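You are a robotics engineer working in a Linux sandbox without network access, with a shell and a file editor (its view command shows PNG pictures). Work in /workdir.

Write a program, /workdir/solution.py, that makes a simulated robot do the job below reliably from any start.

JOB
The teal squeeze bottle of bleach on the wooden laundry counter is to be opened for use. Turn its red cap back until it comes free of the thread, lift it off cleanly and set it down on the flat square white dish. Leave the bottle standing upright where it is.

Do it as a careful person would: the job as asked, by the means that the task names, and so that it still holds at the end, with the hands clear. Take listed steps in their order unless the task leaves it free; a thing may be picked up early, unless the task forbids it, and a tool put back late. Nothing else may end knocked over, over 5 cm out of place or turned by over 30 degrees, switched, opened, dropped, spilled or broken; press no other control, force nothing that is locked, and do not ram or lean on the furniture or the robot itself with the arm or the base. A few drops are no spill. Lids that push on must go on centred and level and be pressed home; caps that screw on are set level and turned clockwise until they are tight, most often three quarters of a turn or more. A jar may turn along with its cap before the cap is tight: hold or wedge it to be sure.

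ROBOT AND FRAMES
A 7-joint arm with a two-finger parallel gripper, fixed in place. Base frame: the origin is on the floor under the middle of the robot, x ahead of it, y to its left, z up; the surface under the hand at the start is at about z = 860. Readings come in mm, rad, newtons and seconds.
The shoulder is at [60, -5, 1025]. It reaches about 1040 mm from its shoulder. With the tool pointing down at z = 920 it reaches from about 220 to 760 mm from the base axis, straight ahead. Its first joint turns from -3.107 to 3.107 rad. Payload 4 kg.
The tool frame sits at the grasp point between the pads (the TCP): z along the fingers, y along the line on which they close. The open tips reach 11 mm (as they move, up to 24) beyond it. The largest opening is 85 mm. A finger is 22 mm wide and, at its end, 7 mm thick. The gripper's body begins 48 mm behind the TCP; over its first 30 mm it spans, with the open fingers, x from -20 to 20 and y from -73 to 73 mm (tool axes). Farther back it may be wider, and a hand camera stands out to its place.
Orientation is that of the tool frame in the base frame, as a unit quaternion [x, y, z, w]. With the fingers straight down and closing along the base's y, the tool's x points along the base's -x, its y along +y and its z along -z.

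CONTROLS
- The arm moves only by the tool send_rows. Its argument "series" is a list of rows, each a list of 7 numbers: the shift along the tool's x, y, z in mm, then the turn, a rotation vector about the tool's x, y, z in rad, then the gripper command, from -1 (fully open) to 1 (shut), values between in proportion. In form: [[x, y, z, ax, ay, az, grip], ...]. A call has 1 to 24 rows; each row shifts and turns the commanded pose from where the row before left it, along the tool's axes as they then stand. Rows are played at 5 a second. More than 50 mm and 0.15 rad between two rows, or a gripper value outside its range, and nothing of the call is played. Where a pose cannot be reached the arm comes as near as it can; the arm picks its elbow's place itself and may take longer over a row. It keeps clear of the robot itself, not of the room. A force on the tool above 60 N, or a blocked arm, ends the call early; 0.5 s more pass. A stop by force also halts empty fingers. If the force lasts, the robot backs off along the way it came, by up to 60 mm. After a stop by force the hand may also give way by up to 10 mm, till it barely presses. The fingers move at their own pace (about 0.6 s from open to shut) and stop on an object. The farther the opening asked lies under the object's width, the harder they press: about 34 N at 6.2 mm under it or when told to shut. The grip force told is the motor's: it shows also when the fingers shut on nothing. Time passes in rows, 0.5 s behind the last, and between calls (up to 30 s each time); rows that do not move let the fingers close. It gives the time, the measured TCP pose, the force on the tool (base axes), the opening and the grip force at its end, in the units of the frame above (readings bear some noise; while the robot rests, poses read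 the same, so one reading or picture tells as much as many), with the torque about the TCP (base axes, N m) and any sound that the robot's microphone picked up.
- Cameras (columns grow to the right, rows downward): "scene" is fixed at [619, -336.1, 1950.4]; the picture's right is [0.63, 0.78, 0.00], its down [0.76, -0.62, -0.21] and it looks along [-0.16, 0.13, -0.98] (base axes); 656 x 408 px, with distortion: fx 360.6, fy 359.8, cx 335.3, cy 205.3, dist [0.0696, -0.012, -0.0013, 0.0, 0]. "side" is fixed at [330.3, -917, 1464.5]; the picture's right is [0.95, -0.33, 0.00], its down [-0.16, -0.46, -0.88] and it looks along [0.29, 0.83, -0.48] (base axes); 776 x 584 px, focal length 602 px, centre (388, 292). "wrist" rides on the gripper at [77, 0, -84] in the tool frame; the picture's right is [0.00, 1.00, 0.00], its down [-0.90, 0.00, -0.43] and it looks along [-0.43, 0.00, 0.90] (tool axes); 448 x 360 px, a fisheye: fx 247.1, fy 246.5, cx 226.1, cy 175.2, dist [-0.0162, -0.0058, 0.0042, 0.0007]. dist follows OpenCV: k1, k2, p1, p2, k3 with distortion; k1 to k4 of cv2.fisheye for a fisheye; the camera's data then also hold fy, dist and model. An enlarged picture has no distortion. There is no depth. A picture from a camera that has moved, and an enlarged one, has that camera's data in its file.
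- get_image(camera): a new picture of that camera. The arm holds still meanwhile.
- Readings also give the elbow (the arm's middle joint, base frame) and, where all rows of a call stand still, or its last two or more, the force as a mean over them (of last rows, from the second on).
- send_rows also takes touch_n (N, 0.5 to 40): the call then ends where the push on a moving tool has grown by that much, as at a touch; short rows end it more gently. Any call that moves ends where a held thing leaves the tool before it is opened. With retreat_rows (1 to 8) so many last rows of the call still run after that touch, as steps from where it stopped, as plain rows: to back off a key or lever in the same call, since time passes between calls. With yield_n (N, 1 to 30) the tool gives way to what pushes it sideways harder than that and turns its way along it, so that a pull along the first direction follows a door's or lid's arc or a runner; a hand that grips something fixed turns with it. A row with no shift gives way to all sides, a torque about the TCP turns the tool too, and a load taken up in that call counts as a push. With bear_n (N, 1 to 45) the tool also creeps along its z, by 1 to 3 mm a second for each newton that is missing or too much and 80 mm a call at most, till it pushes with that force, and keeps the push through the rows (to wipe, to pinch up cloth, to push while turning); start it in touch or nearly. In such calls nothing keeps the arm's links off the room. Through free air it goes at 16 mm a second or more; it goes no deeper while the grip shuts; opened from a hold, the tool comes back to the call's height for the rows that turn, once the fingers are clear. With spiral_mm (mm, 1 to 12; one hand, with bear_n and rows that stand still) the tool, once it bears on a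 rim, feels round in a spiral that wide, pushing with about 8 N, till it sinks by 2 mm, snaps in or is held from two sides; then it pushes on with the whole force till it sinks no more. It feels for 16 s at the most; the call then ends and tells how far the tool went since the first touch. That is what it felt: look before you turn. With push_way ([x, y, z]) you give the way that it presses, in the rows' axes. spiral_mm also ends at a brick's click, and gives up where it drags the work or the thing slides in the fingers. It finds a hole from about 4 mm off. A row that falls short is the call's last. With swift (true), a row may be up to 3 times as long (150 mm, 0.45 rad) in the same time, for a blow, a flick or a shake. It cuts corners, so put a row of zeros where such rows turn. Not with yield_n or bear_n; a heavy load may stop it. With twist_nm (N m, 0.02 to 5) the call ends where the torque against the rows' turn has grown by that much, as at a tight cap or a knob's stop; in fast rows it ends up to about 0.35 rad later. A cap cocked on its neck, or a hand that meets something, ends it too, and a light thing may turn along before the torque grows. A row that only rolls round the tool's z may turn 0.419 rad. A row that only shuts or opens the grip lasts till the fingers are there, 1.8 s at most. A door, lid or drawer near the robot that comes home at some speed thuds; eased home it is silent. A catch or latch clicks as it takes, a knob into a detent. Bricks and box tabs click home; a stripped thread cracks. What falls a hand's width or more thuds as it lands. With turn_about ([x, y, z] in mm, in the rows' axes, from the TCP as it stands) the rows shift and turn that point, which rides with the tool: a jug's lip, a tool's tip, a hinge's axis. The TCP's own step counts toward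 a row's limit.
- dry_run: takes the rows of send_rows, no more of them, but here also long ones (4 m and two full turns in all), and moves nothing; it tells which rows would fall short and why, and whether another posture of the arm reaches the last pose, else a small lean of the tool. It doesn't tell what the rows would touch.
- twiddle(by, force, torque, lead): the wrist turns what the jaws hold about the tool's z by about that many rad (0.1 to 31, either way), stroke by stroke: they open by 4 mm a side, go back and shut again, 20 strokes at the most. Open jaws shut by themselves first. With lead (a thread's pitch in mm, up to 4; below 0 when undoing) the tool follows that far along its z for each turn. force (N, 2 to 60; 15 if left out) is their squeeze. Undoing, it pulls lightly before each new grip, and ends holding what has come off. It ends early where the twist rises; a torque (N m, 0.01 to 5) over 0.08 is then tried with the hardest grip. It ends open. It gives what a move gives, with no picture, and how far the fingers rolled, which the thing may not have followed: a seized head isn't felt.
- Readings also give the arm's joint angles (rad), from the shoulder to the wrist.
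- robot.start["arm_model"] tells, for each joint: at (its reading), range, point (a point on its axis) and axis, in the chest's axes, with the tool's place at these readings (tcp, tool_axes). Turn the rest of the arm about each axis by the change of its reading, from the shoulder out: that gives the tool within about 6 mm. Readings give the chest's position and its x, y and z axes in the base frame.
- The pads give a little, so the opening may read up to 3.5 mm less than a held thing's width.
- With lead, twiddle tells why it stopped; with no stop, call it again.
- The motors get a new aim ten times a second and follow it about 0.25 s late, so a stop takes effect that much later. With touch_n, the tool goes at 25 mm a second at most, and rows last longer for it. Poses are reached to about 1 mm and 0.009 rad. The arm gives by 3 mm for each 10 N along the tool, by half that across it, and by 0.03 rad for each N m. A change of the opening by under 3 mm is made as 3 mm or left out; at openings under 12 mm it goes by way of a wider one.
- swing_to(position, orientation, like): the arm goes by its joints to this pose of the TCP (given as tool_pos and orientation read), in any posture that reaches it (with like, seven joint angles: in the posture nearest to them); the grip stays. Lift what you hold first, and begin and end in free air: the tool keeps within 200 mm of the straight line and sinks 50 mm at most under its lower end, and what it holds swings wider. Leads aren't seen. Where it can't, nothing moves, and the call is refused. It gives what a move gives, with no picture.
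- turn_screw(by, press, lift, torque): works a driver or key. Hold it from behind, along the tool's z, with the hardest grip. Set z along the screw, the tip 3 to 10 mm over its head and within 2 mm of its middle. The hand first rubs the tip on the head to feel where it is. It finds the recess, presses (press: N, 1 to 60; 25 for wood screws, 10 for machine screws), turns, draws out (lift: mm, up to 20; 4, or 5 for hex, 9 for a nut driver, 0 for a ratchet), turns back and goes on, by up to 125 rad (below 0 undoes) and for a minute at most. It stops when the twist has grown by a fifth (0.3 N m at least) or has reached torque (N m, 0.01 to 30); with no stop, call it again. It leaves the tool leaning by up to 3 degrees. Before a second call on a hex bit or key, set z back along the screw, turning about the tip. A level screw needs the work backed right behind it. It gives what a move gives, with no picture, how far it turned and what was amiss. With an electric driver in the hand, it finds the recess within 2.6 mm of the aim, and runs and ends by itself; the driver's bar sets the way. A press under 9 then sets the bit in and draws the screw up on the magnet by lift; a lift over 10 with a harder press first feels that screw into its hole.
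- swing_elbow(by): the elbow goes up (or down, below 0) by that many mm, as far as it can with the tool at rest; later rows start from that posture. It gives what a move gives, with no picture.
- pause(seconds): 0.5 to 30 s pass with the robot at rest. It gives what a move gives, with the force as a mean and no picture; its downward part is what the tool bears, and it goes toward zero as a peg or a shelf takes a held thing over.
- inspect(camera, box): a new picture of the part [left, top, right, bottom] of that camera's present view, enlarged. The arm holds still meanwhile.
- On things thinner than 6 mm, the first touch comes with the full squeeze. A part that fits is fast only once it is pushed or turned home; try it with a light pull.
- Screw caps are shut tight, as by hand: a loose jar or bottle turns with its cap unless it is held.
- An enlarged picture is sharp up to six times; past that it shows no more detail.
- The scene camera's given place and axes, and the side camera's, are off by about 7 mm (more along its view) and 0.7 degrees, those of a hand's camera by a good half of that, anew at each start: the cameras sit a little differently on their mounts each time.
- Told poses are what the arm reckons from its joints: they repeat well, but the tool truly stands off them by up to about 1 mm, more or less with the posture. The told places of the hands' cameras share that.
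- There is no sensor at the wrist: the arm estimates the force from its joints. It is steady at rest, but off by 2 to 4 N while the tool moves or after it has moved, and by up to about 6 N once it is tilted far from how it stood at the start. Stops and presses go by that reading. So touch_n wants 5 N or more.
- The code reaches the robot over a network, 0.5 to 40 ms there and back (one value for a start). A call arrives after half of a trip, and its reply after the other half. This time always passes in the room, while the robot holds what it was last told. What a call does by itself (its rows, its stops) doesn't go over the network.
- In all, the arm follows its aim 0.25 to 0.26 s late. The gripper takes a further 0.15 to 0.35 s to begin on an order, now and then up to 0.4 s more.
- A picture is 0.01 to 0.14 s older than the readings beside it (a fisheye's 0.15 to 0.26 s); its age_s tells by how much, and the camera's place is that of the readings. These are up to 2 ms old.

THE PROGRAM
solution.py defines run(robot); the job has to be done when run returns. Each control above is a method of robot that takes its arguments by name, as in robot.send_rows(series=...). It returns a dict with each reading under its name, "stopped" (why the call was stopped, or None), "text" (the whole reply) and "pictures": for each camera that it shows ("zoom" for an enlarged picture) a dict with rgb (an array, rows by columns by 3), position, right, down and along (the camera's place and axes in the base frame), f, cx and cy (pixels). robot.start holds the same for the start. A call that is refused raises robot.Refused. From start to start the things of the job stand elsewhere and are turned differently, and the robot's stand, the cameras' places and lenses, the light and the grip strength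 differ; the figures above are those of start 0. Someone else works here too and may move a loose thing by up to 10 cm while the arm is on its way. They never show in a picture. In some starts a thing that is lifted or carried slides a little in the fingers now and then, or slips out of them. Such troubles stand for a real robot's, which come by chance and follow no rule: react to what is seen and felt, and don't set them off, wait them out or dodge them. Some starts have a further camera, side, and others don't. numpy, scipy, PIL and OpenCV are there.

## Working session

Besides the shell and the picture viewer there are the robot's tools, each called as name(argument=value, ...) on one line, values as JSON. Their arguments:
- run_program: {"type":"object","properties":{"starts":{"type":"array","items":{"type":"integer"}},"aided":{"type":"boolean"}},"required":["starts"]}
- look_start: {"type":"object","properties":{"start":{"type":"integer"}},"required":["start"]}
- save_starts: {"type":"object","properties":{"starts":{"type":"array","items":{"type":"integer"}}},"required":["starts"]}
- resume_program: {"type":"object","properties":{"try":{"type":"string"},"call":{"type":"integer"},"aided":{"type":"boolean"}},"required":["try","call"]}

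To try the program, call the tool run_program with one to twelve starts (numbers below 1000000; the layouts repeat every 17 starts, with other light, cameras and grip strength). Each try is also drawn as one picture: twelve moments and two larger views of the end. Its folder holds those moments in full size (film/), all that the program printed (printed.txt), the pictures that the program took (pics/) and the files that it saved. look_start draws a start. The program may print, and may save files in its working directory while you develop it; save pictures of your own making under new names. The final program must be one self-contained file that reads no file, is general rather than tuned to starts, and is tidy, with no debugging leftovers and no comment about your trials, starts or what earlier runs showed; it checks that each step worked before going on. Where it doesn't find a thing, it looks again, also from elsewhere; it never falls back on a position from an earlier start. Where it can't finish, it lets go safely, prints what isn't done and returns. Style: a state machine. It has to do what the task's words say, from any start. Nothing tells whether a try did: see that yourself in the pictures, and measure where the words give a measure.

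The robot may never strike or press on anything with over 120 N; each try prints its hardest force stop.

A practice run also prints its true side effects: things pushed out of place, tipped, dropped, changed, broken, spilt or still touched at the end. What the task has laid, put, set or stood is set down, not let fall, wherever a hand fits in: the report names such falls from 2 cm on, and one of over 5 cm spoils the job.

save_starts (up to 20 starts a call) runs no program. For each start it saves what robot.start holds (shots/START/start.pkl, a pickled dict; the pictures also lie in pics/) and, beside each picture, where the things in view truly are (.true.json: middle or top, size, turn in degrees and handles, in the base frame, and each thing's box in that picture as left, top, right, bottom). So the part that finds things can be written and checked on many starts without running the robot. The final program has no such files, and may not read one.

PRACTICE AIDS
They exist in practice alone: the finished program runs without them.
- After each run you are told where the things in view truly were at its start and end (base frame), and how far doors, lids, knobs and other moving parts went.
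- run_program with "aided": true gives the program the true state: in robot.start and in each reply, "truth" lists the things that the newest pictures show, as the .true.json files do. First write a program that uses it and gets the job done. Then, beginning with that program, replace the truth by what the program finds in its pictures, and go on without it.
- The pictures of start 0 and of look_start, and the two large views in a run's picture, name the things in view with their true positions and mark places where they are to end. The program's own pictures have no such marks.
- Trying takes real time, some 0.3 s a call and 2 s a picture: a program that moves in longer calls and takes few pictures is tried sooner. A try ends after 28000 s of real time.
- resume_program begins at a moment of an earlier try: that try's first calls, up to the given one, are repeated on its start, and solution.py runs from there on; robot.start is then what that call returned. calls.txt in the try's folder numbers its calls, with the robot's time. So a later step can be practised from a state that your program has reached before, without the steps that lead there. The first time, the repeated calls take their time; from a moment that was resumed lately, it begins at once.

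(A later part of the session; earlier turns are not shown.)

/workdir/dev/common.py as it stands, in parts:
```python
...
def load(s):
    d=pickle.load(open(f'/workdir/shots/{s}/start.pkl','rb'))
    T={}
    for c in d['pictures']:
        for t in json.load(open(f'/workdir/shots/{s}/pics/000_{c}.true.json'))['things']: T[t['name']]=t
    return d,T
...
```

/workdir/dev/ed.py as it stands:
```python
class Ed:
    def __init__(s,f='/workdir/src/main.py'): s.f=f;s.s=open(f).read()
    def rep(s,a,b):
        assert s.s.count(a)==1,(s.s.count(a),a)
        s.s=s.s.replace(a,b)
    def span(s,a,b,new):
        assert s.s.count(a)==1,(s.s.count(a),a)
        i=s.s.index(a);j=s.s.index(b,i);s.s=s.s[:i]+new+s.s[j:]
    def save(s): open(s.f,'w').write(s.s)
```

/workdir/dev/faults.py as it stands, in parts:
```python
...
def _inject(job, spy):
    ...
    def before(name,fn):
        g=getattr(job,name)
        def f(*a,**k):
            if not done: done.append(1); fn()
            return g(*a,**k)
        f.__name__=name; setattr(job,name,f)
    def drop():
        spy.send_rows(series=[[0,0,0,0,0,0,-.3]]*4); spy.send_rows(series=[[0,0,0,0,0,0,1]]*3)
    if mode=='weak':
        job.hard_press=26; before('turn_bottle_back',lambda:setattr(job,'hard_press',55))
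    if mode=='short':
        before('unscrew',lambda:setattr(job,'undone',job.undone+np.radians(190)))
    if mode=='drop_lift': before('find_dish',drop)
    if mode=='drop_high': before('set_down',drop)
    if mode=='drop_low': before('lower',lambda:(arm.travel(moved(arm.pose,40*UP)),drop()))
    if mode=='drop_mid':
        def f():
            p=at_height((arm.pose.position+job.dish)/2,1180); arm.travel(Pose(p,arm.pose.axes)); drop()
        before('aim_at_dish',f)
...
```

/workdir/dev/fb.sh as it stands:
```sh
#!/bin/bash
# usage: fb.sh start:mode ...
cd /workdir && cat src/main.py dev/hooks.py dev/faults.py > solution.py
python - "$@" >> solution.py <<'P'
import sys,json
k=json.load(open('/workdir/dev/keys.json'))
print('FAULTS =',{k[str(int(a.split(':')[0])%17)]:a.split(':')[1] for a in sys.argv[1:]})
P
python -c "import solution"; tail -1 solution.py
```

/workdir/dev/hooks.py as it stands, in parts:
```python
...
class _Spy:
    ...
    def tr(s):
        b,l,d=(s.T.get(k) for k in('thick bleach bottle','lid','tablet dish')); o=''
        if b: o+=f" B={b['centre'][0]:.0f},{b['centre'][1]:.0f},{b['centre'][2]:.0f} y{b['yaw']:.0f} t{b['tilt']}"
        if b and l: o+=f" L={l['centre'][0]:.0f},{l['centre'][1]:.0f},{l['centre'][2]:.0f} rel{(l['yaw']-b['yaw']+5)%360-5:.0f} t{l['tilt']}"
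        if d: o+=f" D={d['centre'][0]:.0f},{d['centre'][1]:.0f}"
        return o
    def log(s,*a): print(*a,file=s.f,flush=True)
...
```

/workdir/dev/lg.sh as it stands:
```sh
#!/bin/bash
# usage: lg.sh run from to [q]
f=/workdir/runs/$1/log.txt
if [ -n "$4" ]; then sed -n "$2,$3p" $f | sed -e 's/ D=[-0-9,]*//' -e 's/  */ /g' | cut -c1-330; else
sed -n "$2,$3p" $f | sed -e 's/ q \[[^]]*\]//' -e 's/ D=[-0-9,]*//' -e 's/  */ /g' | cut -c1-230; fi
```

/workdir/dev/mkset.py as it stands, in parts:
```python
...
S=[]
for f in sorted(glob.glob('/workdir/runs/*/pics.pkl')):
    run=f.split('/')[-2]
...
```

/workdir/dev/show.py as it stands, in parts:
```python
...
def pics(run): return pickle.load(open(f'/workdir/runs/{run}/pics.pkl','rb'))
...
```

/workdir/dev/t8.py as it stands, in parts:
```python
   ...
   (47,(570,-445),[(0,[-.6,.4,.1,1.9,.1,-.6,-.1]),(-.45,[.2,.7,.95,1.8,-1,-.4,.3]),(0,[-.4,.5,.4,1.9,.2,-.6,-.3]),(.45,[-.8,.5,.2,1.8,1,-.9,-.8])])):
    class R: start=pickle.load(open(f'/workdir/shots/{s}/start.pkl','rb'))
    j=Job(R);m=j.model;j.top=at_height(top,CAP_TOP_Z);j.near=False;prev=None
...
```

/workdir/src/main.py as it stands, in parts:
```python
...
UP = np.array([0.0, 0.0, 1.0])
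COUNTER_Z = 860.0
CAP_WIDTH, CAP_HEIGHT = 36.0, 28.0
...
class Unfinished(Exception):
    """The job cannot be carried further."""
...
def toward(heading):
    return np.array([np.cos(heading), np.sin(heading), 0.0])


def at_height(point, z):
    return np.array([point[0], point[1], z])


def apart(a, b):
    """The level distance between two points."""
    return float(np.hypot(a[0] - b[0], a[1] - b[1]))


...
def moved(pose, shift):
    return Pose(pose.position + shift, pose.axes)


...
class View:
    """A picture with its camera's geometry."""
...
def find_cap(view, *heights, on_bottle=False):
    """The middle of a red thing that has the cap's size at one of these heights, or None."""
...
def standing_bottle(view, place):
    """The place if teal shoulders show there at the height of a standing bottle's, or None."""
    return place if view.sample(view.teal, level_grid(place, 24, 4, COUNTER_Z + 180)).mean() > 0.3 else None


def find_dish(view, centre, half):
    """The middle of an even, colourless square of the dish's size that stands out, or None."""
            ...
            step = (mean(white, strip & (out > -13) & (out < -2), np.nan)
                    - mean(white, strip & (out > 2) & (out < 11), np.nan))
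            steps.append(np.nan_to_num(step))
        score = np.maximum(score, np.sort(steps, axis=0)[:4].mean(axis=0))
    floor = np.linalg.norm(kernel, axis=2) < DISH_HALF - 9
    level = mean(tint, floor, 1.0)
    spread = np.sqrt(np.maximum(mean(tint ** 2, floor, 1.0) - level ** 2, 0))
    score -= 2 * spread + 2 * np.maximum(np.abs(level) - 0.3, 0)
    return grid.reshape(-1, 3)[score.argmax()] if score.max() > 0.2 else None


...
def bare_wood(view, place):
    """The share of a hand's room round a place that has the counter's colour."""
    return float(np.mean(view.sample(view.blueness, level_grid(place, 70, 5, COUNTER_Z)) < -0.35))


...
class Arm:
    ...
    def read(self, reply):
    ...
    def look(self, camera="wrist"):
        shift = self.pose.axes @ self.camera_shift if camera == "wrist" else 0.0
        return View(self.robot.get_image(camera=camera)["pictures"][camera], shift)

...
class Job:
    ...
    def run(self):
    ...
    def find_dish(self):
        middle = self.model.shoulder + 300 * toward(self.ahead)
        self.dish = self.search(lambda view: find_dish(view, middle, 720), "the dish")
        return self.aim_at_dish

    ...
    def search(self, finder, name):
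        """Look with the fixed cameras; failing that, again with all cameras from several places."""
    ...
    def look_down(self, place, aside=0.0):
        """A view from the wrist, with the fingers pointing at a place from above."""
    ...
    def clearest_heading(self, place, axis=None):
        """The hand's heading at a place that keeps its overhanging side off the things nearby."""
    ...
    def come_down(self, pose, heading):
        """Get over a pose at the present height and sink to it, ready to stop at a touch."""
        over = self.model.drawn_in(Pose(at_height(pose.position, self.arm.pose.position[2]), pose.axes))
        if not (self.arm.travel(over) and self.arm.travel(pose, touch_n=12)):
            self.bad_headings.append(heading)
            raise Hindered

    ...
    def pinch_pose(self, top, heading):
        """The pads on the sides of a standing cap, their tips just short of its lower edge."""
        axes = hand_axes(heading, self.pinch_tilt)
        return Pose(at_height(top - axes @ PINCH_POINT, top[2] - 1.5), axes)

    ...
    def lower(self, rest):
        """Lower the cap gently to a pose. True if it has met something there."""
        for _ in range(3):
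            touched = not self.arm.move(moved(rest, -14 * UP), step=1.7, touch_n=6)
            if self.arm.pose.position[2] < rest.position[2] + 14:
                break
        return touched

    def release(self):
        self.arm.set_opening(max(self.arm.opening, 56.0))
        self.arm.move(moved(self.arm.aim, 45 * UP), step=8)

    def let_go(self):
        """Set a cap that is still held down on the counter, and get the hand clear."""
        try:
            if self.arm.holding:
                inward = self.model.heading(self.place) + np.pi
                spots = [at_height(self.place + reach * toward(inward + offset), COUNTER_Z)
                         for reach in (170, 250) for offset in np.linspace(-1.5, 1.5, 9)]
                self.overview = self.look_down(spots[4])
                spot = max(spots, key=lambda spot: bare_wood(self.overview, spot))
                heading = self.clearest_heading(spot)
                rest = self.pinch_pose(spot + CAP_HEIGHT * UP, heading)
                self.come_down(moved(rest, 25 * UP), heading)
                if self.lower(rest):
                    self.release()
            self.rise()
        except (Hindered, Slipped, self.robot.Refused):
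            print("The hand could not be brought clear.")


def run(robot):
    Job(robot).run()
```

```bash
cd /workdir && dev/lg.sh 041_start65 124 160; cat dev/show.py; python dev/show.py 041_start65:$(python - <<'P'
import pickle
p=pickle.load(open('/workdir/runs/041_start65/pics.pkl','rb'))
print(','.join(str(x[0]) for x in p if x[1] in('set_down','aim_at_dish')))
P
)
```

```text
 -> lift_cap top [ 459.6 302.5 1128.8] yaw 62 turn 2 cam [-3.1 2.5 -1.2] loose None dish None idle -2.5 B=460,303,991 y-118 t0 L=460,302,1160 rel32 t0
== find_dish
101 get_image scene B=460,303,991 y-118 t0 L=460,302,1160 rel32 t0
 -> find_dish top [ 459.6 302.5 1128.8] yaw 62 turn 2 cam [-3.1 2.5 -1.2] loose None dish [496.7 79.2 867. ] idle -2.5 B=460,303,991 y-118 t0 L=460,302,1160 rel32 t0
== aim_at_dish
102 send_ 14 t=192.8 [ 467.4 74. 1187.1] F [ 1.4 1.8 -1. ] w=34.6/41.5 B=460,303,991 y-118 t0 L=468,74,1179 rel1 t1 
103 get_image wrist B=460,303,991 y-118 t0 L=468,74,1179 rel1 t1
 -> aim_at_dish top [ 459.6 302.5 1128.8] yaw 62 turn 2 cam [-3.1 2.5 -1.2] loose None dish [499.7 70.2 867. ] idle -2.5 B=460,303,991 y-118 t0 L=468,74,1179 rel1 t1
== set_down
104 send_ 22 t=198.3 [ 500.2 70.5 1186.9] F [-0.4 1.6 -1.3] w=34.6/40.6 B=460,303,991 y-118 t0 L=500,71,1185 rel136 t0 
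105 send_ 12 t=206.6 [ 499.4 69.5 1004. ] F [ 0.1 2.2 -0.2] w=34.6/40.6 B=460,303,991 y-118 t0 L=499,70,1002 rel136 t0 
106 get_image wrist B=460,303,991 y-118 t0 L=499,70,1002 rel136 t0
 -> set_down top [ 459.6 302.5 1128.8] yaw 62 turn 2 cam [-3.1 2.5 -1.2] loose None dish [499.7 70.2 867. ] idle -2.5 B=460,303,991 y-118 t0 L=499,70,1002 rel136 t0
== aim_at_dish
107 send_ 11 t=209.7 [ 499.1 70. 1171.6] F [ 0.9 2.2 -2.7] w=34.6/40.6 B=460,303,991 y-118 t0 L=499,70,1170 rel136 t0 
108 send_ 23 t=214.8 [ 470.6 65.7 1185.8] F [ 1.3 0.6 -2.1] w=34.6/40.2 B=460,303,991 y-118 t0 L=471,66,1186 rel-2 t0 
109 get_image wrist B=460,303,991 y-118 t0 L=471,66,1186 rel-2 t0
 -> aim_at_dish top [ 459.6 302.5 1128.8] yaw 62 turn 2 cam [-3.1 2.5 -1.2] loose None dish [499.7 70.2 867. ] idle -2.5 B=460,303,991 y-118 t0 L=471,66,1186 rel-2 t0
== set_down
110 send_ 23 t=220.6 [ 499.4 70.1 1185.8] F [ 0. 0.9 -1.9] w=34.6/39.7 B=460,303,991 y-118 t0 L=499,70,1186 rel136 t0 
111 send_ 12 t=228.8 [ 500. 69.7 1004.1] F [ 0.3 1. -0.4] w=34.3/38.6 B=460,303,991 y-118 t0 L=500,70,1013 rel136 t0 
112 get_image wrist B=460,303,991 y-118 t0 L=500,70,1013 rel136 t0
113 send_ 3 t=230.3 [ 499.7 67.4 1004. ] F [0.8 2.6 0. ] w=34.3/38.2 B=460,303,991 y-118 t0 L=500,68,1013 rel136 t0 
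114 send_ 7 t=234.9 [500.6 66.7 911.6] F [0.5 0.2 0.6] w=34.3/38.7 B=460,303,991 y-118 t0 L=500,67,923 rel136 t1 
115 send_ 23 t=239.0 [500.3 66.5 887.2] F [-0.2 2.4 -0.2] w=34.3/38.6 B=460,303,991 y-118 t0 L=500,67,898 rel136 t1 stopped in row 18: the force on the tool changed by as much as was asked; the commanded pose now lies on the row's
116 send_ 3 t=240.5 [500.4 66.6 887.1] F [-0.1 3. -1. ] w=56.1/0.0 B=460,303,991 y-118 t0 L=503,66,878 rel127 t0 
117 send_ 6 t=242.2 [500.7 67.3 932.4] F [ 0. 1.9 -2.1] w=56.1/0.0 B=460,303,991 y-118 t0 L=503,66,878 rel127 t0 
 -> set_down top [ 459.6 302.5 1128.8] yaw 62 turn 2 cam [-3.1 2.5 -1.2] loose None dish [499.7 70.2 867. ] idle -2.5 B=460,303,991 y-118 t0 L=503,66,878 rel127 t0
== verify
118 send_ 14 t=245.5 [ 500.5 65.2 1170.8] F [ 0.6 0.9 -2.7] w=56.1/0.0 B=460,303,991 y-118 t0 L=503,66,878 rel127 t0 
119 send_ 3 t=246.6 [ 500.2 67.2 1170.7] F [ 0.7 1. -1.8] w=56.1/0.0 B=460,303,991 y-118 t0 L=503,66,878 rel127 t0 
120 send_ 23 t=251.7 [ 470.1 65.8 1185.5] F [ 0.4 2.5 -1.6] w=56.1/0.1 B=460,303,991 y-118 t0 L=503,66,878 rel127 t0 
121 get_image wrist B=460,303,991 y-118 t0 L=503,66,878 rel127 t0
122 get_image scene B=460,303,991 y-118 t0 L=503,66,878 rel127 t0
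 -> verify top [ 459.6 302.5 1128.8] yaw 62 turn 2 cam [-3.1 2.5 -1.2] loose None dish [499.7 70.2 867. ] idle -2.5 B=460,303,991 y-118 t0 L=503,66,878 rel127 t0
import sys,pickle,numpy as np,cv2
sys.path.insert(0,'/workdir/src'); import main as M
from PIL import Image
def pics(run): return pickle.load(open(f'/workdir/runs/{run}/pics.pkl','rb'))
def sheet(ims,cols,name):
    h=max(i.shape[0] for i in ims);w=max(i.shape[1] for i in ims)
    rows=(len(ims)+cols-1)//cols;S=np.zeros((rows*h,cols*w,3),np.uint8)
    for k,i in enumerate(ims): S[k//cols*h:k//cols*h+i.shape[0],k%cols*w:k%cols*w+i.shape[1]]=i
    Image.fromarray(S).save(name)
def mark(p,lab=''):
    v=M.View(p);im=np.array(p['rgb'],np.uint8).copy()
    for m,c in((v.red,(255,255,0)),(v.teal,(255,0,255))):
        cv2.drawContours(im,cv2.findContours(m.astype(np.uint8),cv2.RETR_LIST,cv2.CHAIN_APPROX_NONE)[0],-1,c,1)
    cv2.putText(im,lab,(4,14),0,0.45,(0,255,0),1);return im
if __name__=='__main__':
    ims=[]
    for a in sys.argv[1:]:
        run,ns=a.split(':');P={p[0]:p for p in pics(run)}
        for n in ns.split(','): ims.append(mark(P[int(n)][3],f'{run} {n}'))
    sheet(ims,3,'/tmp/s.png')
```

View /tmp/s.png

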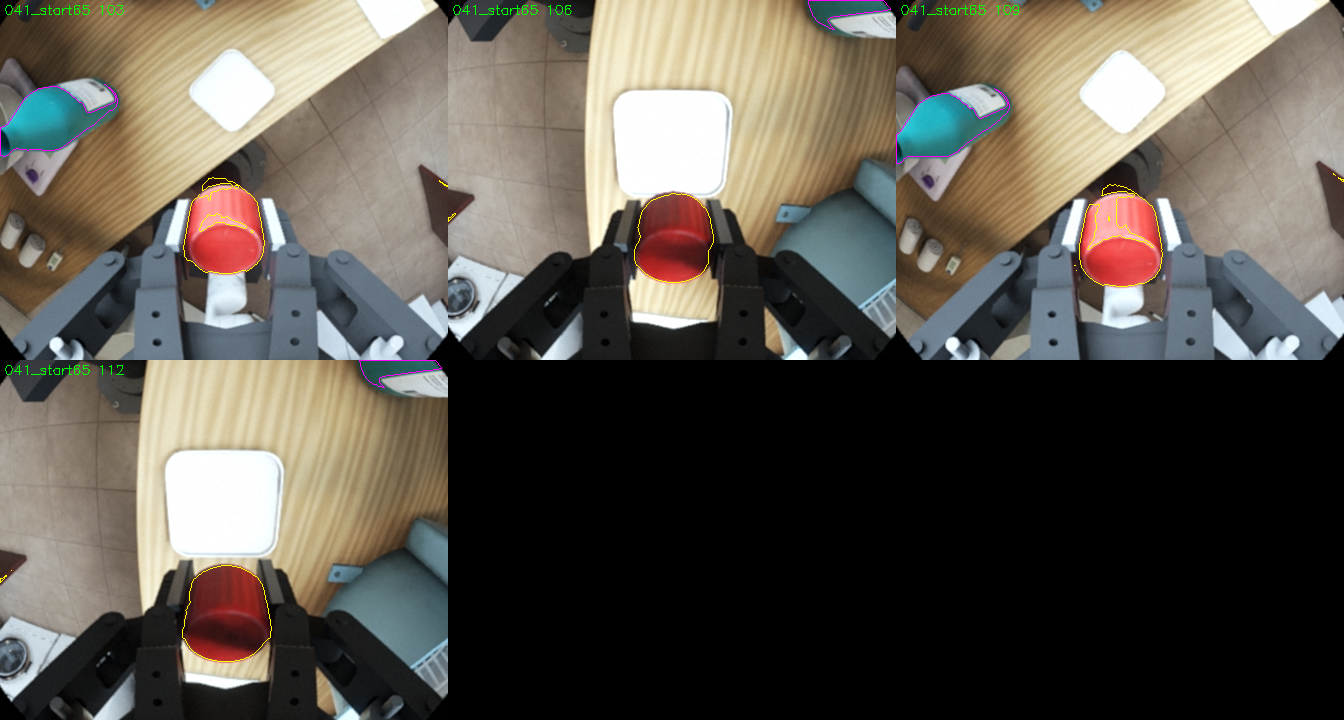

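```bash
cd /workdir && cat > dev/creep.py <<'P'
import re,glob,sys
for f in sorted(glob.glob('/workdir/runs/*/log.txt')):
    r=f.split('/')[-2]
    if r<sys.argv[1]: continue
    out=[]
    for l in open(f):
        m=re.search(r'send_ +\d+ t=([\d.]+) \[ *([-\d.]+) +([-\d.]+) +([-\d.]+) *\].*w=([\d.]+)/([\d.]+).*L=(-?\d+),(-?\d+),(\d+) rel\S+ t(\d+)',l)
        if m and 28<float(m[5])<40 and float(m[6])>10:
            out.append(f"{float(m[9])-float(m[4]):.0f}"+(f"/t{m[10]}" if int(m[10])>3 else ''))
    print(r,' '.join(out))
P
python dev/creep.py 030
```

```text
030_start1 -13 -14 -13 -14/t29 -14 -14 -14
030_start10 -12 -13 -12 -10 -10 -10 -8 -7
030_start15 -14 -13 -13 -13 -13 -13 -13 -13 -13
030_start16 -12 -12 -13 -12 -13 -12 -12 -13
030_start23 -13 -13 -13 -13 -13 -13 -12 -13
030_start3 -12 -13 -13 -13/t50 -13/t50 -12 -13 -13
030_start30 -14 -13 -12 -13/t25 -13 -13 -13
030_start7 -12 -13 -12 -13/t20 -13/t20 -13 -13 -12
030_start8 -12 -13 -12 -13/t35 -13/t35 -12 -13 -13
030_start9 -12 -12 -12 -12/t37 -12/t37 -12/t37 -12 -11 -11 -11
031_start17 -13 -13 -14 -13/t36 -13/t36 -13 -13 -12 -13 -13 -9/t39 -9/t4 -10/t4 -9/t4 -9/t38 -10 -9 -9 -9 -10 -10 -9/t34 -10 -9/t4 -9/t4 -10 -9/t4 -8/t30 -10/t6 -10/t5 -10/t5 -10/t5 -8/t30 -10/t6 -10/t5 -10/t6 -10/t6 -6/t26 -8/t9 -9/t8 -9/t8 -9/t8 -7/t27 -8/t9 -9/t9 -8/t9 -9/t9 -8/t8 -8/t8 -9/t8 -9/t9 -9/t9
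031_start18 -12 -13 -12 -12/t25 -12/t25 -13 -13 -12 -12/t25 -12 -12 -12 -12/t24 -8/t6 -8/t5 -8/t5 -8/t5 -6/t7 -6/t7 -6/t18 -6/t7 -6/t7 -6/t7 -6/t18 -2/t9 -3/t8 -3/t8 -3/t8 -1/t17 -3/t8 -2/t9 -2/t8 -2/t8 -2/t16 -2/t8 -3/t8 -3/t8 -2/t8 -2/t17 -2/t8 -3/t8 -2/t8 -2/t8 -2/t8 -2/t9
031_start19 -14 -15 -14
031_start20 -12 -13 -13 -10/t38 -11 -11 -11 -10 -11 -8/t45 -10/t4 -10/t4 -10/t4 -9/t7 -7/t48 -9/t7 -10/t7 -10/t7 -10/t7 -9/t7 -10/t7 -6/t53 -6/t21 -6/t21 -6/t21 -7/t20 -7/t20 -3/t61 -7/t21 -6/t22 -7/t22 -7/t22 -7/t22 -1/t67 -2/t67 -6/t26 -6/t26 -6/t26 -5/t26 -1/t67 -6/t26 -6/t29 -6/t29 -0/t70 -5/t29 -5/t29 -5/t29 -5/t29 -5/t29 -5/t29 -5/t29 -5/t29 -5/t29 -6/t29
031_start21 -12 -12 -12 -8/t37 -8 -8 -9 -9/t37 -6/t6 -6/t6 -7/t6 -6/t6 -6/t6 -6/t41 -6/t6 -6/t6 -7/t6 -7/t6 -4/t43 -5/t11 -5/t11 -5/t11 -5/t11 -5/t11 -1/t52 -3/t20 -3/t20 -2/t27 -2/t27 1/t62 1/t62 -2/t27 -2/t27 -1/t27 -2/t27 -2/t27 1/t62 -2/t27 -2/t27 -1/t30 -1/t30 2/t65 -0/t32 -0/t32 1/t36 -0/t36 -0/t36 0/t36 -0/t36 0/t36 0/t36 0/t36
031_start22 -13 -12 -12 -12 -12 -12 -13 -13 -12
031_start24 -12 -12 -12 -11 -12 -11
031_start25 -13 -13 -13 -13/t35 -12 -13 -14 -13 -13/t35 -13 -13 -13 -12/t35 -13 -13 -13 -13/t35 -13 -13 -13 -11 -11/t37 -11 -10 -9 -8/t34 -10 -10 -10 -10 -8/t34 -10/t5 -10/t5 -10/t5 -7/t26 -9/t9 -7/t11 -7/t11 -5/t11 -5/t11 -4/t11 -4/t11 -4/t12
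031_start27 -13 -13 -9 -6 -7 -7 -7 -7 -7
031_start28 -10 -10 -11 -11 -10 -6 -7 -6 -7 -7
032_start19 
032_start24 -11 -12 -12 -12/t14 -12 -12 -12 -12/t15 -11 -11 -12 -12 -12 -11/t14 -12 -12 -12 -12/t14 -12 -12 -12 -6 -6/t17 -6 -7 -3/t6 -3/t6 -3/t21 -3/t6 -3/t6 -3/t6 -0/t24 -0/t9 4/t14 4/t14 6/t37 6/t22 6/t22 6/t22 6/t22 6/t38 7/t24 6/t24 7/t24
032_start34 -11 -12 -12 -13/t35 -12/t35 -13/t35 -12 -12 -11 -12 -11 -12
032_start35 -11 -12 -11 -12/t25 -12 -11 -12 -11 -12 -11 -12
032_start37 -11 -12 -12 -13/t41 -12/t41 -12 -12 -12 -12 -12
033_start19 -14 -14 -15 -14/t48 -14/t48 -13 -13 -13 -14 -14
033_start24 
033_start36 -12 -12 -12 -12/t49 -12 -12/t5 -12/t5 -12/t5 -12/t8 -12/t8
033_start38 -12 -12 -12 -13/t36 -13/t35 -13 -13 -13 -13 -13
034_start19 -11 -12 -11 -12/t43 -12/t43 -10 -10 -11 -11 -11 -11 -12
034_start24 -12 -12 -12 -11/t14 -11/t14 -11 -11 -11 -10 -11
034_start41 -11 -12 -12 -11/t15 -12 -12 -12 -12 -12
034_start47 -11 -12 -11 -11/t25 -6/t4 0/t8 -0/t8 0/t7 0/t7
034_start48 -11 -12 -12 -12 -12 -12 -12 -12 -12
034_start54 -12 -12 -12 -13/t42 -13/t42 -12 -12 -12 -11 -12
035_start17 
035_start19 
035_start3 
036_start10 
036_start17 
036_start19 
036_start3 
036_start48 
037_start10 
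037_start17 
037_start19 
038_start39 -11 -12 -12 -12 -12 -12 -8 -8 -8 -8 -8
038_start40 -11 -12 -12 -11 -11 -8 -8 -7 -7 -7 -7 -7 -8
038_start42 -10 -11 -11 -10 -11 -9/t32 -9 -5/t8 -5/t8 -5/t8 -5/t8
038_start43 -11 -12 -11 -11 -12 -11 -12/t34 -12/t34 -12/t35 -12 -11 -12 -12 -11
039_start44 -11 -12 -11 -13 -14 -13 -14 -14 -14 -13 -14
039_start45 -11 -12 -12 -12 -13 -13 -13 -13 -13 -9 -9 -9 -9
039_start46 -11 -12 -12 -9 -9 -9/t42 -7/t5 -6/t5 -7/t5 -6/t5 -7/t5
039_start49 -12 -12 -12 -12 -14/t180 -14/t180 -14/t180 -13/t180 -13/t180 -14/t180 -13/t180 -14/t180
039_start50 -12 -13 -13 -13 -13 -13 -13 -13 -13 -10 -10 -10 -10 -10 -10 -10 -10 -10
039_start51 -10 -11 -11 -12/t34 -13/t180 -13/t179 -12/t180 -13/t180 -12/t179 -13/t179 -13/t179 -12/t180 -13/t180
040_start19 
040_start3 
040_start42 
040_start46 
040_start51 
041_start53 -10 -10 -11 -12/t44 -11 -11 -11 -10 -11
041_start55 -10 -10 -10 -12/t35 -10 -10 -10 -10 -10 -10
041_start58 -12 -12 -12 -12 -13 -12/t10 -13/t10 -13 -13 -13 -12 -12 -13 -13
041_start60 -12 -13 -12 -12/t33 -12/t34 -13/t34 -13 -12 -12 -12 -12 -12 -12
041_start64 -11 -11 -11 -13 -13 -12 -12/t10 -10 -8 -8 -9 -9 -9 -8
041_start65 -10 -11 -11 -8 -2 -2 -2 0 0 9 9 11 11
```

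```bash
cd /workdir && cat > dev/ds.py <<'P'
import sys,glob,pickle,numpy as np,re
sys.path.insert(0,'/workdir/src'); import main as M
src=open('/workdir/src/main.py').read().replace("return grid.reshape(-1, 3)[score.argmax()] if score.max() > 0.2 else None","return grid.reshape(-1, 3)[score.argmax()], score.max()")
N={}; exec(src,N)
for f in sorted(glob.glob('/workdir/runs/*/pics.pkl')):
    r=f.split('/')[-2]
    if r<sys.argv[1]: continue
    o=[]
    for n,st,cam,p,T in pickle.load(open(f,'rb')):
        if st in('set_down','aim_at_dish','verify') and cam=='wrist' and 'tablet dish' in T:
            d=np.array(T['tablet dish']['centre'])
            g,s=N['find_dish'](N['View'](p),d,180)
            o.append(f"{st[:3]}{n}:{s:.2f}/{M.apart(g,d):.0f}")
    print(r,*o,flush=True)
P
python dev/ds.py 034
```

```text
034_start19 aim180:0.74/7 set185:0.49/7 ver193:0.73/7
034_start24 aim102:0.74/7 set105:0.53/6 ver113:0.71/7
034_start41 aim101:0.70/7 set104:0.48/8 ver113:0.61/7
034_start47 aim100:0.71/3 set103:0.53/3 ver112:0.68/3
034_start48 aim74:0.51/7 set77:0.29/4 ver87:0.49/3
034_start54 aim102:0.80/7 set105:0.51/9 ver114:0.81/7
038_start39 aim120:0.70/9 set124:0.50/8 ver132:0.67/9
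038_start40 aim139:0.65/4 set142:0.62/3 ver151:0.62/4
038_start42 aim193:0.53/8 set196:0.32/6 ver204:0.51/8
038_start43 aim184:0.72/3 set187:0.46/3 ver195:0.69/4
039_start44 aim95:0.63/4 set98:0.50/7 ver106:0.62/4
039_start45 aim71:0.73/3 aim94:0.73/3 set97:0.45/0 ver105:0.71/3
039_start46 aim125:0.77/4 set128:0.50/3 ver137:0.73/4
039_start49 aim96:0.62/4 set99:0.49/4 ver107:0.62/4
039_start50 aim79:0.66/7 set82:0.41/6 aim109:0.67/7 set112:0.41/6 ver120:0.66/7
039_start51 aim159:0.60/4 aim182:0.60/4 set185:0.40/0 ver194:0.58/4
041_start53 aim125:0.72/9 set128:0.51/7 ver136:0.70/7
041_start55 aim113:0.52/13 set117:0.35/13 ver126:0.53/11
041_start58 aim128:0.59/7 set132:0.40/7 ver141:0.56/7
041_start60 aim126:0.75/7 set129:0.45/4 ver139:0.69/7
041_start64 aim98:0.67/3 set102:0.56/6 ver112:0.63/3
041_start65 aim103:0.32/7 set106:0.19/3 aim109:0.31/7 set112:0.38/6 ver121:0.36/7
```

```bash
cd /workdir && nproc && cat > dev/ds2.py <<'P'
import sys,glob,pickle,numpy as np,re,json
from multiprocessing import Pool
sys.path.insert(0,'/workdir/src'); import main as M
import cv2; cv2.setNumThreads(1)
src=re.sub(r"return grid.reshape\(-1, 3\)\[score.argmax\(\)\] if .*","return grid, score",open('/workdir/src/main.py').read())
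N={}; exec(src,N)
def ev(p,d,c,half):
    g,s=N['find_dish'](N['View'](p),c,half); r=np.hypot(g[...,0]-d[0],g[...,1]-d[1])
    return s[r<40].max(), s[r>70].max()
def one(f):
    o=[]; r=f.split('/')[-2]
    if f.endswith('start.pkl'):
        S=pickle.load(open(f,'rb')); d=None
        for j in glob.glob(f[:-9]+'pics/*.true.json'):
            J=json.load(open(j)); J=J if isinstance(J,list) else J.get('things',J)
            for t in J:
                if isinstance(t,dict) and t.get('name')=='tablet dish': d=np.array(t['centre'])
        for cam in('scene','side'):
            if cam in S['pictures']: o.append((cam,r,0,*ev(S['pictures'][cam],d,np.array([350,50,0]),720)))
        return o
    for n,st,cam,p,T in pickle.load(open(f,'rb')):
        if st in('set_down','aim_at_dish','verify') and cam=='wrist' and 'tablet dish' in T:
            d=np.array(T['tablet dish']['centre'])
            if sum(x[0]==st for x in o)<2: o.append((st,r,n,*ev(p,d,d,300)))
    return o
if __name__=='__main__':
    fs=[f for f in sorted(glob.glob('/workdir/runs/*/pics.pkl')) if f.split('/')[-2]>='030']+glob.glob('/workdir/shots/*/start.pkl')
    R=sum(Pool(4).map(one,fs),[])
    for k in('scene','side','aim_at_dish','set_down','verify'):
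        X=[x for x in R if x[0]==k]; print(k,len(X))
        print('  true low ',[(x[1],x[2],round(float(x[3]),2)) for x in sorted(X,key=lambda x:x[3])[:7]])
        print('  false top',[(x[1],x[2],round(float(x[4]),2)) for x in sorted(X,key=lambda x:-x[4])[:7]])
P
time python dev/ds2.py
```

```text
2
scene 77
  true low  [('68', 0, 0.37), ('17', 0, 0.37), ('60', 0, 0.4), ('51', 0, 0.42), ('0', 0, 0.44), ('65', 0, 0.44), ('42', 0, 0.45)]
  false top [('0', 0, 0.16), ('10', 0, 0.14), ('19', 0, 0.14), ('70', 0, 0.13), ('39', 0, 0.13), ('64', 0, 0.12), ('56', 0, 0.12)]
side 77
  true low  [('42', 0, 0.16), ('55', 0, 0.38), ('68', 0, 0.47), ('24', 0, 0.47), ('31', 0, 0.48), ('53', 0, 0.48), ('72', 0, 0.49)]
  false top [('57', 0, 0.18), ('13', 0, 0.17), ('73', 0, 0.17), ('6', 0, 0.17), ('58', 0, 0.16), ('20', 0, 0.15), ('76', 0, 0.14)]
aim_at_dish 57
  true low  [('030_start16', 68, 0.3), ('041_start65', 109, 0.31), ('041_start65', 103, 0.32), ('031_start22', 73, 0.5), ('034_start48', 74, 0.51), ('041_start55', 113, 0.52), ('038_start42', 193, 0.53)]
  false top [('032_start35', 103, 0.12), ('031_start18', 110, 0.1), ('031_start18', 104, 0.1), ('034_start24', 102, 0.07), ('032_start24', 102, 0.07), ('034_start54', 102, 0.07), ('032_start37', 103, 0.07)]
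set_down 45
  true low  [('031_start25', 108, -0.13), ('031_start17', 116, -0.1), ('031_start17', 109, -0.08), ('031_start25', 114, -0.05), ('031_start21', 114, -0.05), ('031_start21', 121, -0.04), ('031_start20', 114, 0.02)]
  false top [('039_start50', 82, 0.51), ('039_start50', 112, 0.46), ('038_start40', 142, 0.18), ('032_start24', 105, 0.12), ('034_start24', 105, 0.12), ('039_start45', 97, 0.12), ('032_start24', 113, 0.12)]
verify 41
  true low  [('041_start65', 121, 0.36), ('030_start16', 78, 0.45), ('034_start48', 87, 0.49), ('038_start42', 204, 0.51), ('031_start22', 84, 0.53), ('041_start55', 126, 0.53), ('041_start58', 141, 0.56)]
  false top [('030_start30', 109, 0.11), ('032_start35', 116, 0.11), ('041_start58', 141, 0.08), ('034_start54', 114, 0.08), ('032_start37', 114, 0.07), ('041_start64', 112, 0.06), ('030_start7', 118, 0.06)]
real	6m19.206s
user	12m4.112s
sys	0m8.190s
```

```bash
cd /workdir && python dev/show.py 030_start16:68,78 039_start50:82 038_start40:142 034_start48:77 038_start42:196
```

```text
(no output)
```

View /tmp/s.png

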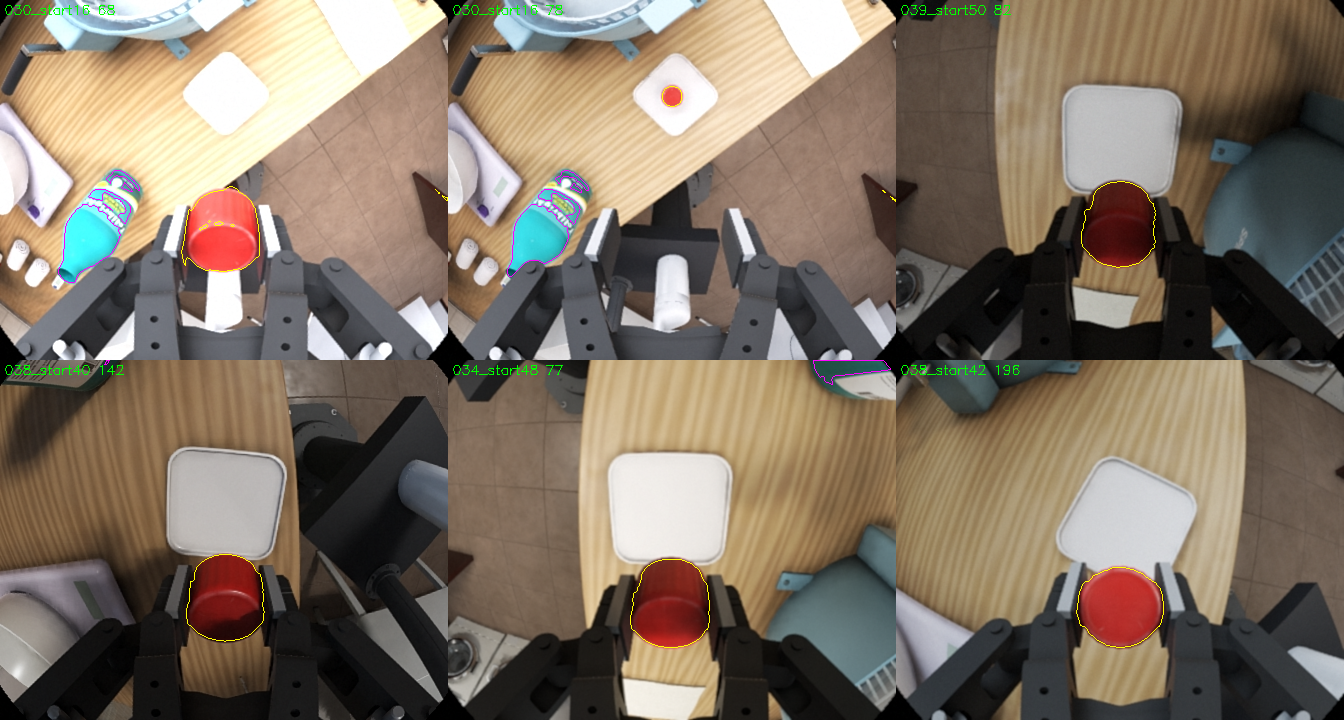

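```bash
cd /workdir && cat dev/ed.py && cp src/main.py dev/main_v4.py && python - <<'P'
import sys; sys.path.insert(0,'dev')
from ed import Ed
e=Ed()
e.rep('''def find_dish(view, centre, half):
    """The middle of an even, colourless square of the dish's size that stands out, or None."""''','''def find_dish(view, centre, half, contrast):
    """The middle of an even, colourless square of the dish's size that stands out so much, or None."""''')
e.rep("if score.max() > 0.2 else None","if score.max() > contrast else None")
e.rep("find_dish(view, middle, 720)","find_dish(view, middle, 720, 0.2)")
e.rep("find_dish(self.overview, self.dish, 240)","find_dish(self.overview, self.dish, 240, 0.14)")
e.rep("find_dish(self.arm.look(), self.dish, 180)","find_dish(self.arm.look(), self.dish, 110, 0.08)")
e.rep("find_dish(view, self.dish, 240)","find_dish(view, self.dish, 240, 0.14)")
e.save()
P
dev/fb.sh 67:drop_lift 68:drop_lift 69:shift,set_down,-20,60 70:shift,pinch_cap,-30,60 73:shift,aim_at_dish,20,-95 74:shift,pinch_cap,18,-12
```

```text
class Ed:
    def __init__(s,f='/workdir/src/main.py'): s.f=f;s.s=open(f).read()
    def rep(s,a,b):
        assert s.s.count(a)==1,(s.s.count(a),a)
        s.s=s.s.replace(a,b)
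    def span(s,a,b,new):
        assert s.s.count(a)==1,(s.s.count(a),a)
        i=s.s.index(a);j=s.s.index(b,i);s.s=s.s[:i]+new+s.s[j:]
    def save(s): open(s.f,'w').write(s.s)
FAULTS = {381: 'drop_lift', 744: 'drop_lift', 626: 'shift,set_down,-20,60', 392: 'shift,pinch_cap,-30,60', 524: 'shift,aim_at_dish,20,-95', 521: 'shift,pinch_cap,18,-12'}
```

run_program(starts=[67,68,69,70,73,74], aided=true)

```text
start 67: the program ran to its end; ended at 252 s after 129 calls; force stops 0; side effects: none; picture: runs/042_start67/film.png
truly, at the start (base frame, mm): thick bleach bottle middle [381.0, 222.0, 991.0], turned 46.0 degrees; tablet dish middle [569.0, 30.0, 864.0], turned 138.0 degrees; lid middle [381.0, 222.0, 1112.0], turned 46.0 degrees; hand spa dial middle [311.0, 473.0, 897.0], turned to 0.0 degrees (shut 0.0, open 120.0); bath thermometer middle [49.0, 498.0, 868.0], turned -41.0 degrees
truly, at the end (base frame, mm): thick bleach bottle middle [380.0, 223.0, 991.0], turned 47.0 degrees; tablet dish middle [569.0, 30.0, 864.0], turned 138.0 degrees; lid middle [574.0, 31.0, 878.0], turned -87.0 degrees; spin dryer lid middle [773.0, 141.0, 1014.0], turned to -0.0 degrees (shut 0.0, open 95.0); spin dryer crank middle [637.0, 287.0, 1013.0], turned to 0.0 degrees (shut 0.0, open 360.0); spin dryer basket middle [776.0, 144.0, 932.0], turned to 0.0 degrees (shut 0.0, open 360.0)
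truly, parts that move: hand spa dial turns from 0 (shut) to 120 (open) degrees: 0 at the start, 0 to 0 on the way, 0 at the end; spin dryer crank turns from 0 (shut) to 360 (open) degrees: 0 at the start, 0 to 0 on the way, 0 at the end; spin dryer lid turns from 0 (shut) to 95 (open) degrees: -0 at the start, -0 to -0 on the way, -0 at the end; spin dryer basket turns from 0 (shut) to 360 (open) degrees: 0 at the start, 0 to 0 on the way, 0 at the end
fault drop_lift
Done: the cap lies on the dish and the bottle stands open in its place.
find_bottle measure_bottle loosen measure_bottle unscrew measure_bottle pinch_cap lift_cap find_dish aim_at_dish find_loose_cap find_bottle measure_bottle pinch_cap lift_cap find_dish aim_at_dish set_down verify

start 68: the program ran to its end; ended at 321 s after 159 calls; force stops 0; side effects: none; picture: runs/042_start68/film.png
truly, at the start (base frame, mm): thick bleach bottle middle [744.0, -331.0, 991.0], turned -45.0 degrees; tablet dish middle [321.0, -342.0, 864.0], turned 3.0 degrees; spin dryer crank middle [599.0, -305.0, 1013.0], turned to 0.0 degrees (shut 0.0, open 360.0); hand spa dial middle [528.0, 65.0, 897.0], turned to 0.0 degrees (shut 0.0, open 120.0)
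truly, at the end (base frame, mm): thick bleach bottle middle [744.0, -330.0, 991.0], turned -43.0 degrees; tablet dish middle [321.0, -342.0, 864.0], turned 3.0 degrees; lid middle [321.0, -347.0, 878.0], turned -101.0 degrees; spin dryer crank middle [599.0, -305.0, 1013.0], turned to 0.0 degrees (shut 0.0, open 360.0); spin dryer lid middle [577.0, -502.0, 1014.0], turned to -0.0 degrees (shut 0.0, open 95.0); spin dryer basket middle [581.0, -503.0, 932.0], turned to 0.0 degrees (shut 0.0, open 360.0)
truly, parts that move: spin dryer crank turns from 0 (shut) to 360 (open) degrees: 0 at the start, 0 to 0 on the way, 0 at the end; hand spa dial turns from 0 (shut) to 120 (open) degrees: 0 at the start, 0 to 0 on the way, 0 at the end; spin dryer lid turns from 0 (shut) to 95 (open) degrees: -0 at the start, -0 to -0 on the way, -0 at the end; spin dryer basket turns from 0 (shut) to 360 (open) degrees: 0 at the start, 0 to 0 on the way, 0 at the end
fault drop_lift
Done: the cap lies on the dish and the bottle stands open in its place.
find_bottle measure_bottle loosen measure_bottle unscrew measure_bottle pinch_cap lift_cap find_dish aim_at_dish find_loose_cap find_bottle measure_bottle pinch_cap lift_cap find_dish aim_at_dish set_down verify

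start 69: the program ran to its end; ended at 279 s after 130 calls; force stops 0; side effects: none; picture: runs/042_start69/film.png
truly, at the start (base frame, mm): thick bleach bottle middle [626.0, 413.0, 991.0], turned 60.0 degrees; tablet dish middle [474.0, 170.0, 864.0], turned -10.0 degrees; spin dryer crank middle [640.0, 267.0, 1013.0], turned to 0.0 degrees (shut 0.0, open 360.0)
truly, at the end (base frame, mm): thick bleach bottle middle [625.0, 414.0, 991.0], turned 63.0 degrees; tablet dish middle [474.0, 170.0, 864.0], turned -10.0 degrees; spin dryer crank middle [640.0, 267.0, 1013.0], turned to 0.0 degrees (shut 0.0, open 360.0); lid middle [473.0, 173.0, 878.0], turned 24.0 degrees; spin dryer lid middle [782.0, 127.0, 1014.0], turned to -0.0 degrees (shut 0.0, open 95.0); hand spa dial middle [306.0, 440.0, 897.0], turned to 0.0 degrees (shut 0.0, open 120.0); spin dryer basket middle [784.0, 130.0, 932.0], turned to 0.0 degrees (shut 0.0, open 360.0); hand spa middle [407.0, 473.0, 915.0], turned -44.0 degrees
truly, parts that move: spin dryer crank turns from 0 (shut) to 360 (open) degrees: 0 at the start, 0 to 0 on the way, 0 at the end; spin dryer lid turns from 0 (shut) to 95 (open) degrees: -0 at the start, -0 to -0 on the way, -0 at the end; hand spa dial turns from 0 (shut) to 120 (open) degrees: 0 at the start, 0 to 0 on the way, 0 at the end; spin dryer basket turns from 0 (shut) to 360 (open) degrees: 0 at the start, 0 to 0 on the way, 0 at the end
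fault shift,set_down,-20,60
Done: the cap lies on the dish and the bottle stands open in its place.
find_bottle measure_bottle loosen measure_bottle unscrew measure_bottle pinch_cap lift_cap find_dish aim_at_dish set_down aim_at_dish aim_at_dish set_down verify

start 70: the program ran to its end; ended at 265 s after 126 calls; force stops 0; side effects: none; picture: runs/042_start70/film.png
truly, at the start (base frame, mm): thick bleach bottle middle [392.0, -769.0, 991.0], turned 59.0 degrees; tablet dish middle [74.0, -543.0, 864.0], turned -19.0 degrees; spin dryer crank middle [300.0, -627.0, 1013.0], turned to 0.0 degrees (shut 0.0, open 360.0)
truly, at the end (base frame, mm): thick bleach bottle middle [393.0, -769.0, 991.0], turned 61.0 degrees; tablet dish middle [74.0, -543.0, 864.0], turned -19.0 degrees; lid middle [74.0, -547.0, 878.0], turned 22.0 degrees; spin dryer crank middle [300.0, -627.0, 1013.0], turned to 0.0 degrees (shut 0.0, open 360.0); spin dryer lid middle [163.0, -772.0, 1014.0], turned to -0.0 degrees (shut 0.0, open 95.0); spin dryer basket middle [166.0, -774.0, 932.0], turned to 0.0 degrees (shut 0.0, open 360.0)
truly, parts that move: spin dryer crank turns from 0 (shut) to 360 (open) degrees: 0 at the start, 0 to 0 on the way, 0 at the end; spin dryer lid turns from 0 (shut) to 95 (open) degrees: -0 at the start, -0 to -0 on the way, -0 at the end; spin dryer basket turns from 0 (shut) to 360 (open) degrees: 0 at the start, 0 to 0 on the way, 0 at the end; hand spa dial turns from 0 (shut) to 120 (open) degrees: 0 at the start, 0 to 0 on the way, 0 at the end
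fault shift,pinch_cap,-30,60
Done: the cap lies on the dish and the bottle stands open in its place.
find_bottle measure_bottle loosen measure_bottle unscrew measure_bottle pinch_cap find_bottle measure_bottle pinch_cap lift_cap find_dish aim_at_dish set_down verify

start 73: the program ran to its end; ended at 186 s after 88 calls; force stops 0; side effects: none; picture: runs/042_start73/film.png
truly, at the start (base frame, mm): thick bleach bottle middle [524.0, -137.0, 991.0], turned 99.0 degrees; tablet dish middle [410.0, -297.0, 864.0], turned 93.0 degrees; lid middle [524.0, -137.0, 1112.0], turned 99.0 degrees; hand spa dial middle [572.0, 140.0, 897.0], turned to 0.0 degrees (shut 0.0, open 120.0); bath thermometer middle [387.0, 327.0, 868.0], turned -81.0 degrees; rolled face cloth middle [451.0, 412.0, 886.0]; thermometer button middle [373.0, 410.0, 878.0], slid to -0.0 (shut 0.0, open 3.0); hand spa middle [668.0, 98.0, 915.0], turned -86.0 degrees
truly, at the end (base frame, mm): thick bleach bottle middle [524.0, -137.0, 991.0], turned 100.0 degrees; tablet dish middle [410.0, -297.0, 864.0], turned 93.0 degrees; lid middle [406.0, -296.0, 878.0], turned 160.0 degrees; spin dryer crank middle [705.0, -211.0, 1013.0], turned to 0.0 degrees (shut 0.0, open 360.0); spin dryer lid middle [716.0, -410.0, 1014.0], turned to -0.0 degrees (shut 0.0, open 95.0); spin dryer basket middle [720.0, -410.0, 932.0], turned to 0.0 degrees (shut 0.0, open 360.0)
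truly, parts that move: hand spa dial turns from 0 (shut) to 120 (open) degrees: 0 at the start, 0 to 0 on the way, 0 at the end; thermometer button slides from 0 (shut) to 3 (open) mm: -0 at the start, -0 to -0 on the way, -0 at the end; spin dryer crank turns from 0 (shut) to 360 (open) degrees: 0 at the start, 0 to 0 on the way, 0 at the end; spin dryer lid turns from 0 (shut) to 95 (open) degrees: -0 at the start, -0 to -0 on the way, -0 at the end; spin dryer basket turns from 0 (shut) to 360 (open) degrees: 0 at the start, 0 to 0 on the way, 0 at the end
fault shift,aim_at_dish,20,-95
Done: the cap lies on the dish and the bottle stands open in its place.
find_bottle measure_bottle loosen measure_bottle unscrew measure_bottle pinch_cap lift_cap find_dish aim_at_dish aim_at_dish set_down verify

start 74: the program ran to its end; ended at 208 s after 103 calls; force stops 0; side effects: none; picture: runs/042_start74/film.png
truly, at the start (base frame, mm): thick bleach bottle middle [521.0, 177.0, 991.0], turned 91.0 degrees; tablet dish middle [316.0, 228.0, 864.0], turned -146.0 degrees; lid middle [521.0, 177.0, 1112.0], turned 91.0 degrees
truly, at the end (base frame, mm): thick bleach bottle middle [521.0, 178.0, 991.0], turned 93.0 degrees; tablet dish middle [316.0, 228.0, 864.0], turned -146.0 degrees; lid middle [322.0, 224.0, 878.0], turned 52.0 degrees; hand spa dial middle [299.0, 485.0, 897.0], turned to 0.0 degrees (shut 0.0, open 120.0); spin dryer crank middle [639.0, 325.0, 1013.0], turned to 0.0 degrees (shut 0.0, open 360.0)
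truly, parts that move: spin dryer crank turns from 0 (shut) to 360 (open) degrees: 0 at the start, 0 to 0 on the way, 0 at the end; spin dryer lid turns from 0 (shut) to 95 (open) degrees: -0 at the start, -0 to -0 on the way, -0 at the end; spin dryer basket turns from 0 (shut) to 360 (open) degrees: 0 at the start, 0 to 0 on the way, 0 at the end; hand spa dial turns from 0 (shut) to 120 (open) degrees: 0 at the start, 0 to 0 on the way, 0 at the end
fault shift,pinch_cap,18,-12
Done: the cap lies on the dish and the bottle stands open in its place.
find_bottle measure_bottle loosen measure_bottle unscrew measure_bottle pinch_cap find_bottle measure_bottle pinch_cap lift_cap find_dish aim_at_dish set_down verify
```

```bash
cd /workdir && python - <<'P'
import sys; sys.path.insert(0,'dev')
from ed import Ed
e=Ed('/workdir/dev/faults.py')
e.rep("    if mode=='short':","    if mode=='noside': job.fixed_cameras=['scene']\n    if mode=='nofixed': job.fixed_cameras=[]\n    if mode=='nodish':\n        def f(): raise Unfinished('test')\n        before('find_dish',f)\n    if mode=='short':")
e.save()
e=Ed()
e.span('    def let_go(self):','\n\ndef run(robot):','''    def put_cap_aside(self):
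        """Set a cap that is still held down on a bare part of the counter."""
        if not self.arm.holding:
            return
        inward = self.model.heading(self.place) + np.pi
        spots = [at_height(self.place + reach * toward(inward + offset), COUNTER_Z)
                 for reach in (170, 250) for offset in np.linspace(-1.5, 1.5, 9)]
        self.overview = self.look_down(spots[4])
        spot = max(spots, key=lambda spot: bare_wood(self.overview, spot))
        heading = self.clearest_heading(spot)
        rest = self.pinch_pose(spot + CAP_HEIGHT * UP, heading)
        self.come_down(moved(rest, 25 * UP), heading)
        if self.lower(rest):
            self.release()

    def let_go(self):
        for step in (self.put_cap_aside, self.rise):
            try:
                step()
            except (Hindered, Slipped, self.robot.Refused):
                print(f"While letting go, the step '{step.__name__}' failed.")
''')
e.save()
P
tail -30 src/main.py
python - <<'P'
import sys,glob,pickle,json,numpy as np
sys.path.insert(0,'/workdir/src'); import main as M
miss=[]
for s in range(77):
    S=pickle.load(open(f'/workdir/shots/{s}/start.pkl','rb'))
    b=None
    for j in glob.glob(f'/workdir/shots/{s}/pics/*.true.json'):
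        J=json.load(open(j)); J=J if isinstance(J,list) else J.get('things',J)
        for t in J:
            if isinstance(t,dict) and t.get('name')=='thick bleach bottle': b=np.array(t['centre'])
    v=M.View(S['pictures']['scene'])
    m=M.find_cap(v,1112,on_bottle=True)
    st=M.standing_bottle(v,b) is not None
    if m is None or M.apart(m,b)>35 or not st: miss.append((s,s%17,None if m is None else round(M.apart(m,b)),st))
print(miss)
P
dev/fb.sh 75:noside 81:noside 77:nofixed 78:nofixed 79:nodish 80:nodish
```

```text
    def release(self):
        self.arm.set_opening(max(self.arm.opening, 56.0))
        self.arm.move(moved(self.arm.aim, 45 * UP), step=8)

    def put_cap_aside(self):
        """Set a cap that is still held down on a bare part of the counter."""
        if not self.arm.holding:
            return
        inward = self.model.heading(self.place) + np.pi
        spots = [at_height(self.place + reach * toward(inward + offset), COUNTER_Z)
                 for reach in (170, 250) for offset in np.linspace(-1.5, 1.5, 9)]
        self.overview = self.look_down(spots[4])
        spot = max(spots, key=lambda spot: bare_wood(self.overview, spot))
        heading = self.clearest_heading(spot)
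        rest = self.pinch_pose(spot + CAP_HEIGHT * UP, heading)
        self.come_down(moved(rest, 25 * UP), heading)
        if self.lower(rest):
            self.release()

    def let_go(self):
        for step in (self.put_cap_aside, self.rise):
            try:
                step()
            except (Hindered, Slipped, self.robot.Refused):
                print(f"While letting go, the step '{step.__name__}' failed.")


def run(robot):
    Job(robot).run()
[(1, 1, 5, False), (3, 3, 11, False), (8, 8, 10, False), (12, 12, 5, False), (17, 0, 12, False), (20, 3, 7, False), (21, 4, 14, False), (28, 11, 21, False), (42, 8, 14, False), (47, 13, 7, False), (49, 15, 10, False), (59, 8, 12, False), (60, 9, 9, False), (66, 15, 14, False), (67, 16, 15, False), (68, 0, 12, False)]
FAULTS = {577: 'noside', 570: 'noside', 655: 'nofixed', 318: 'nofixed', 428: 'nodish', 748: 'nodish'}
```

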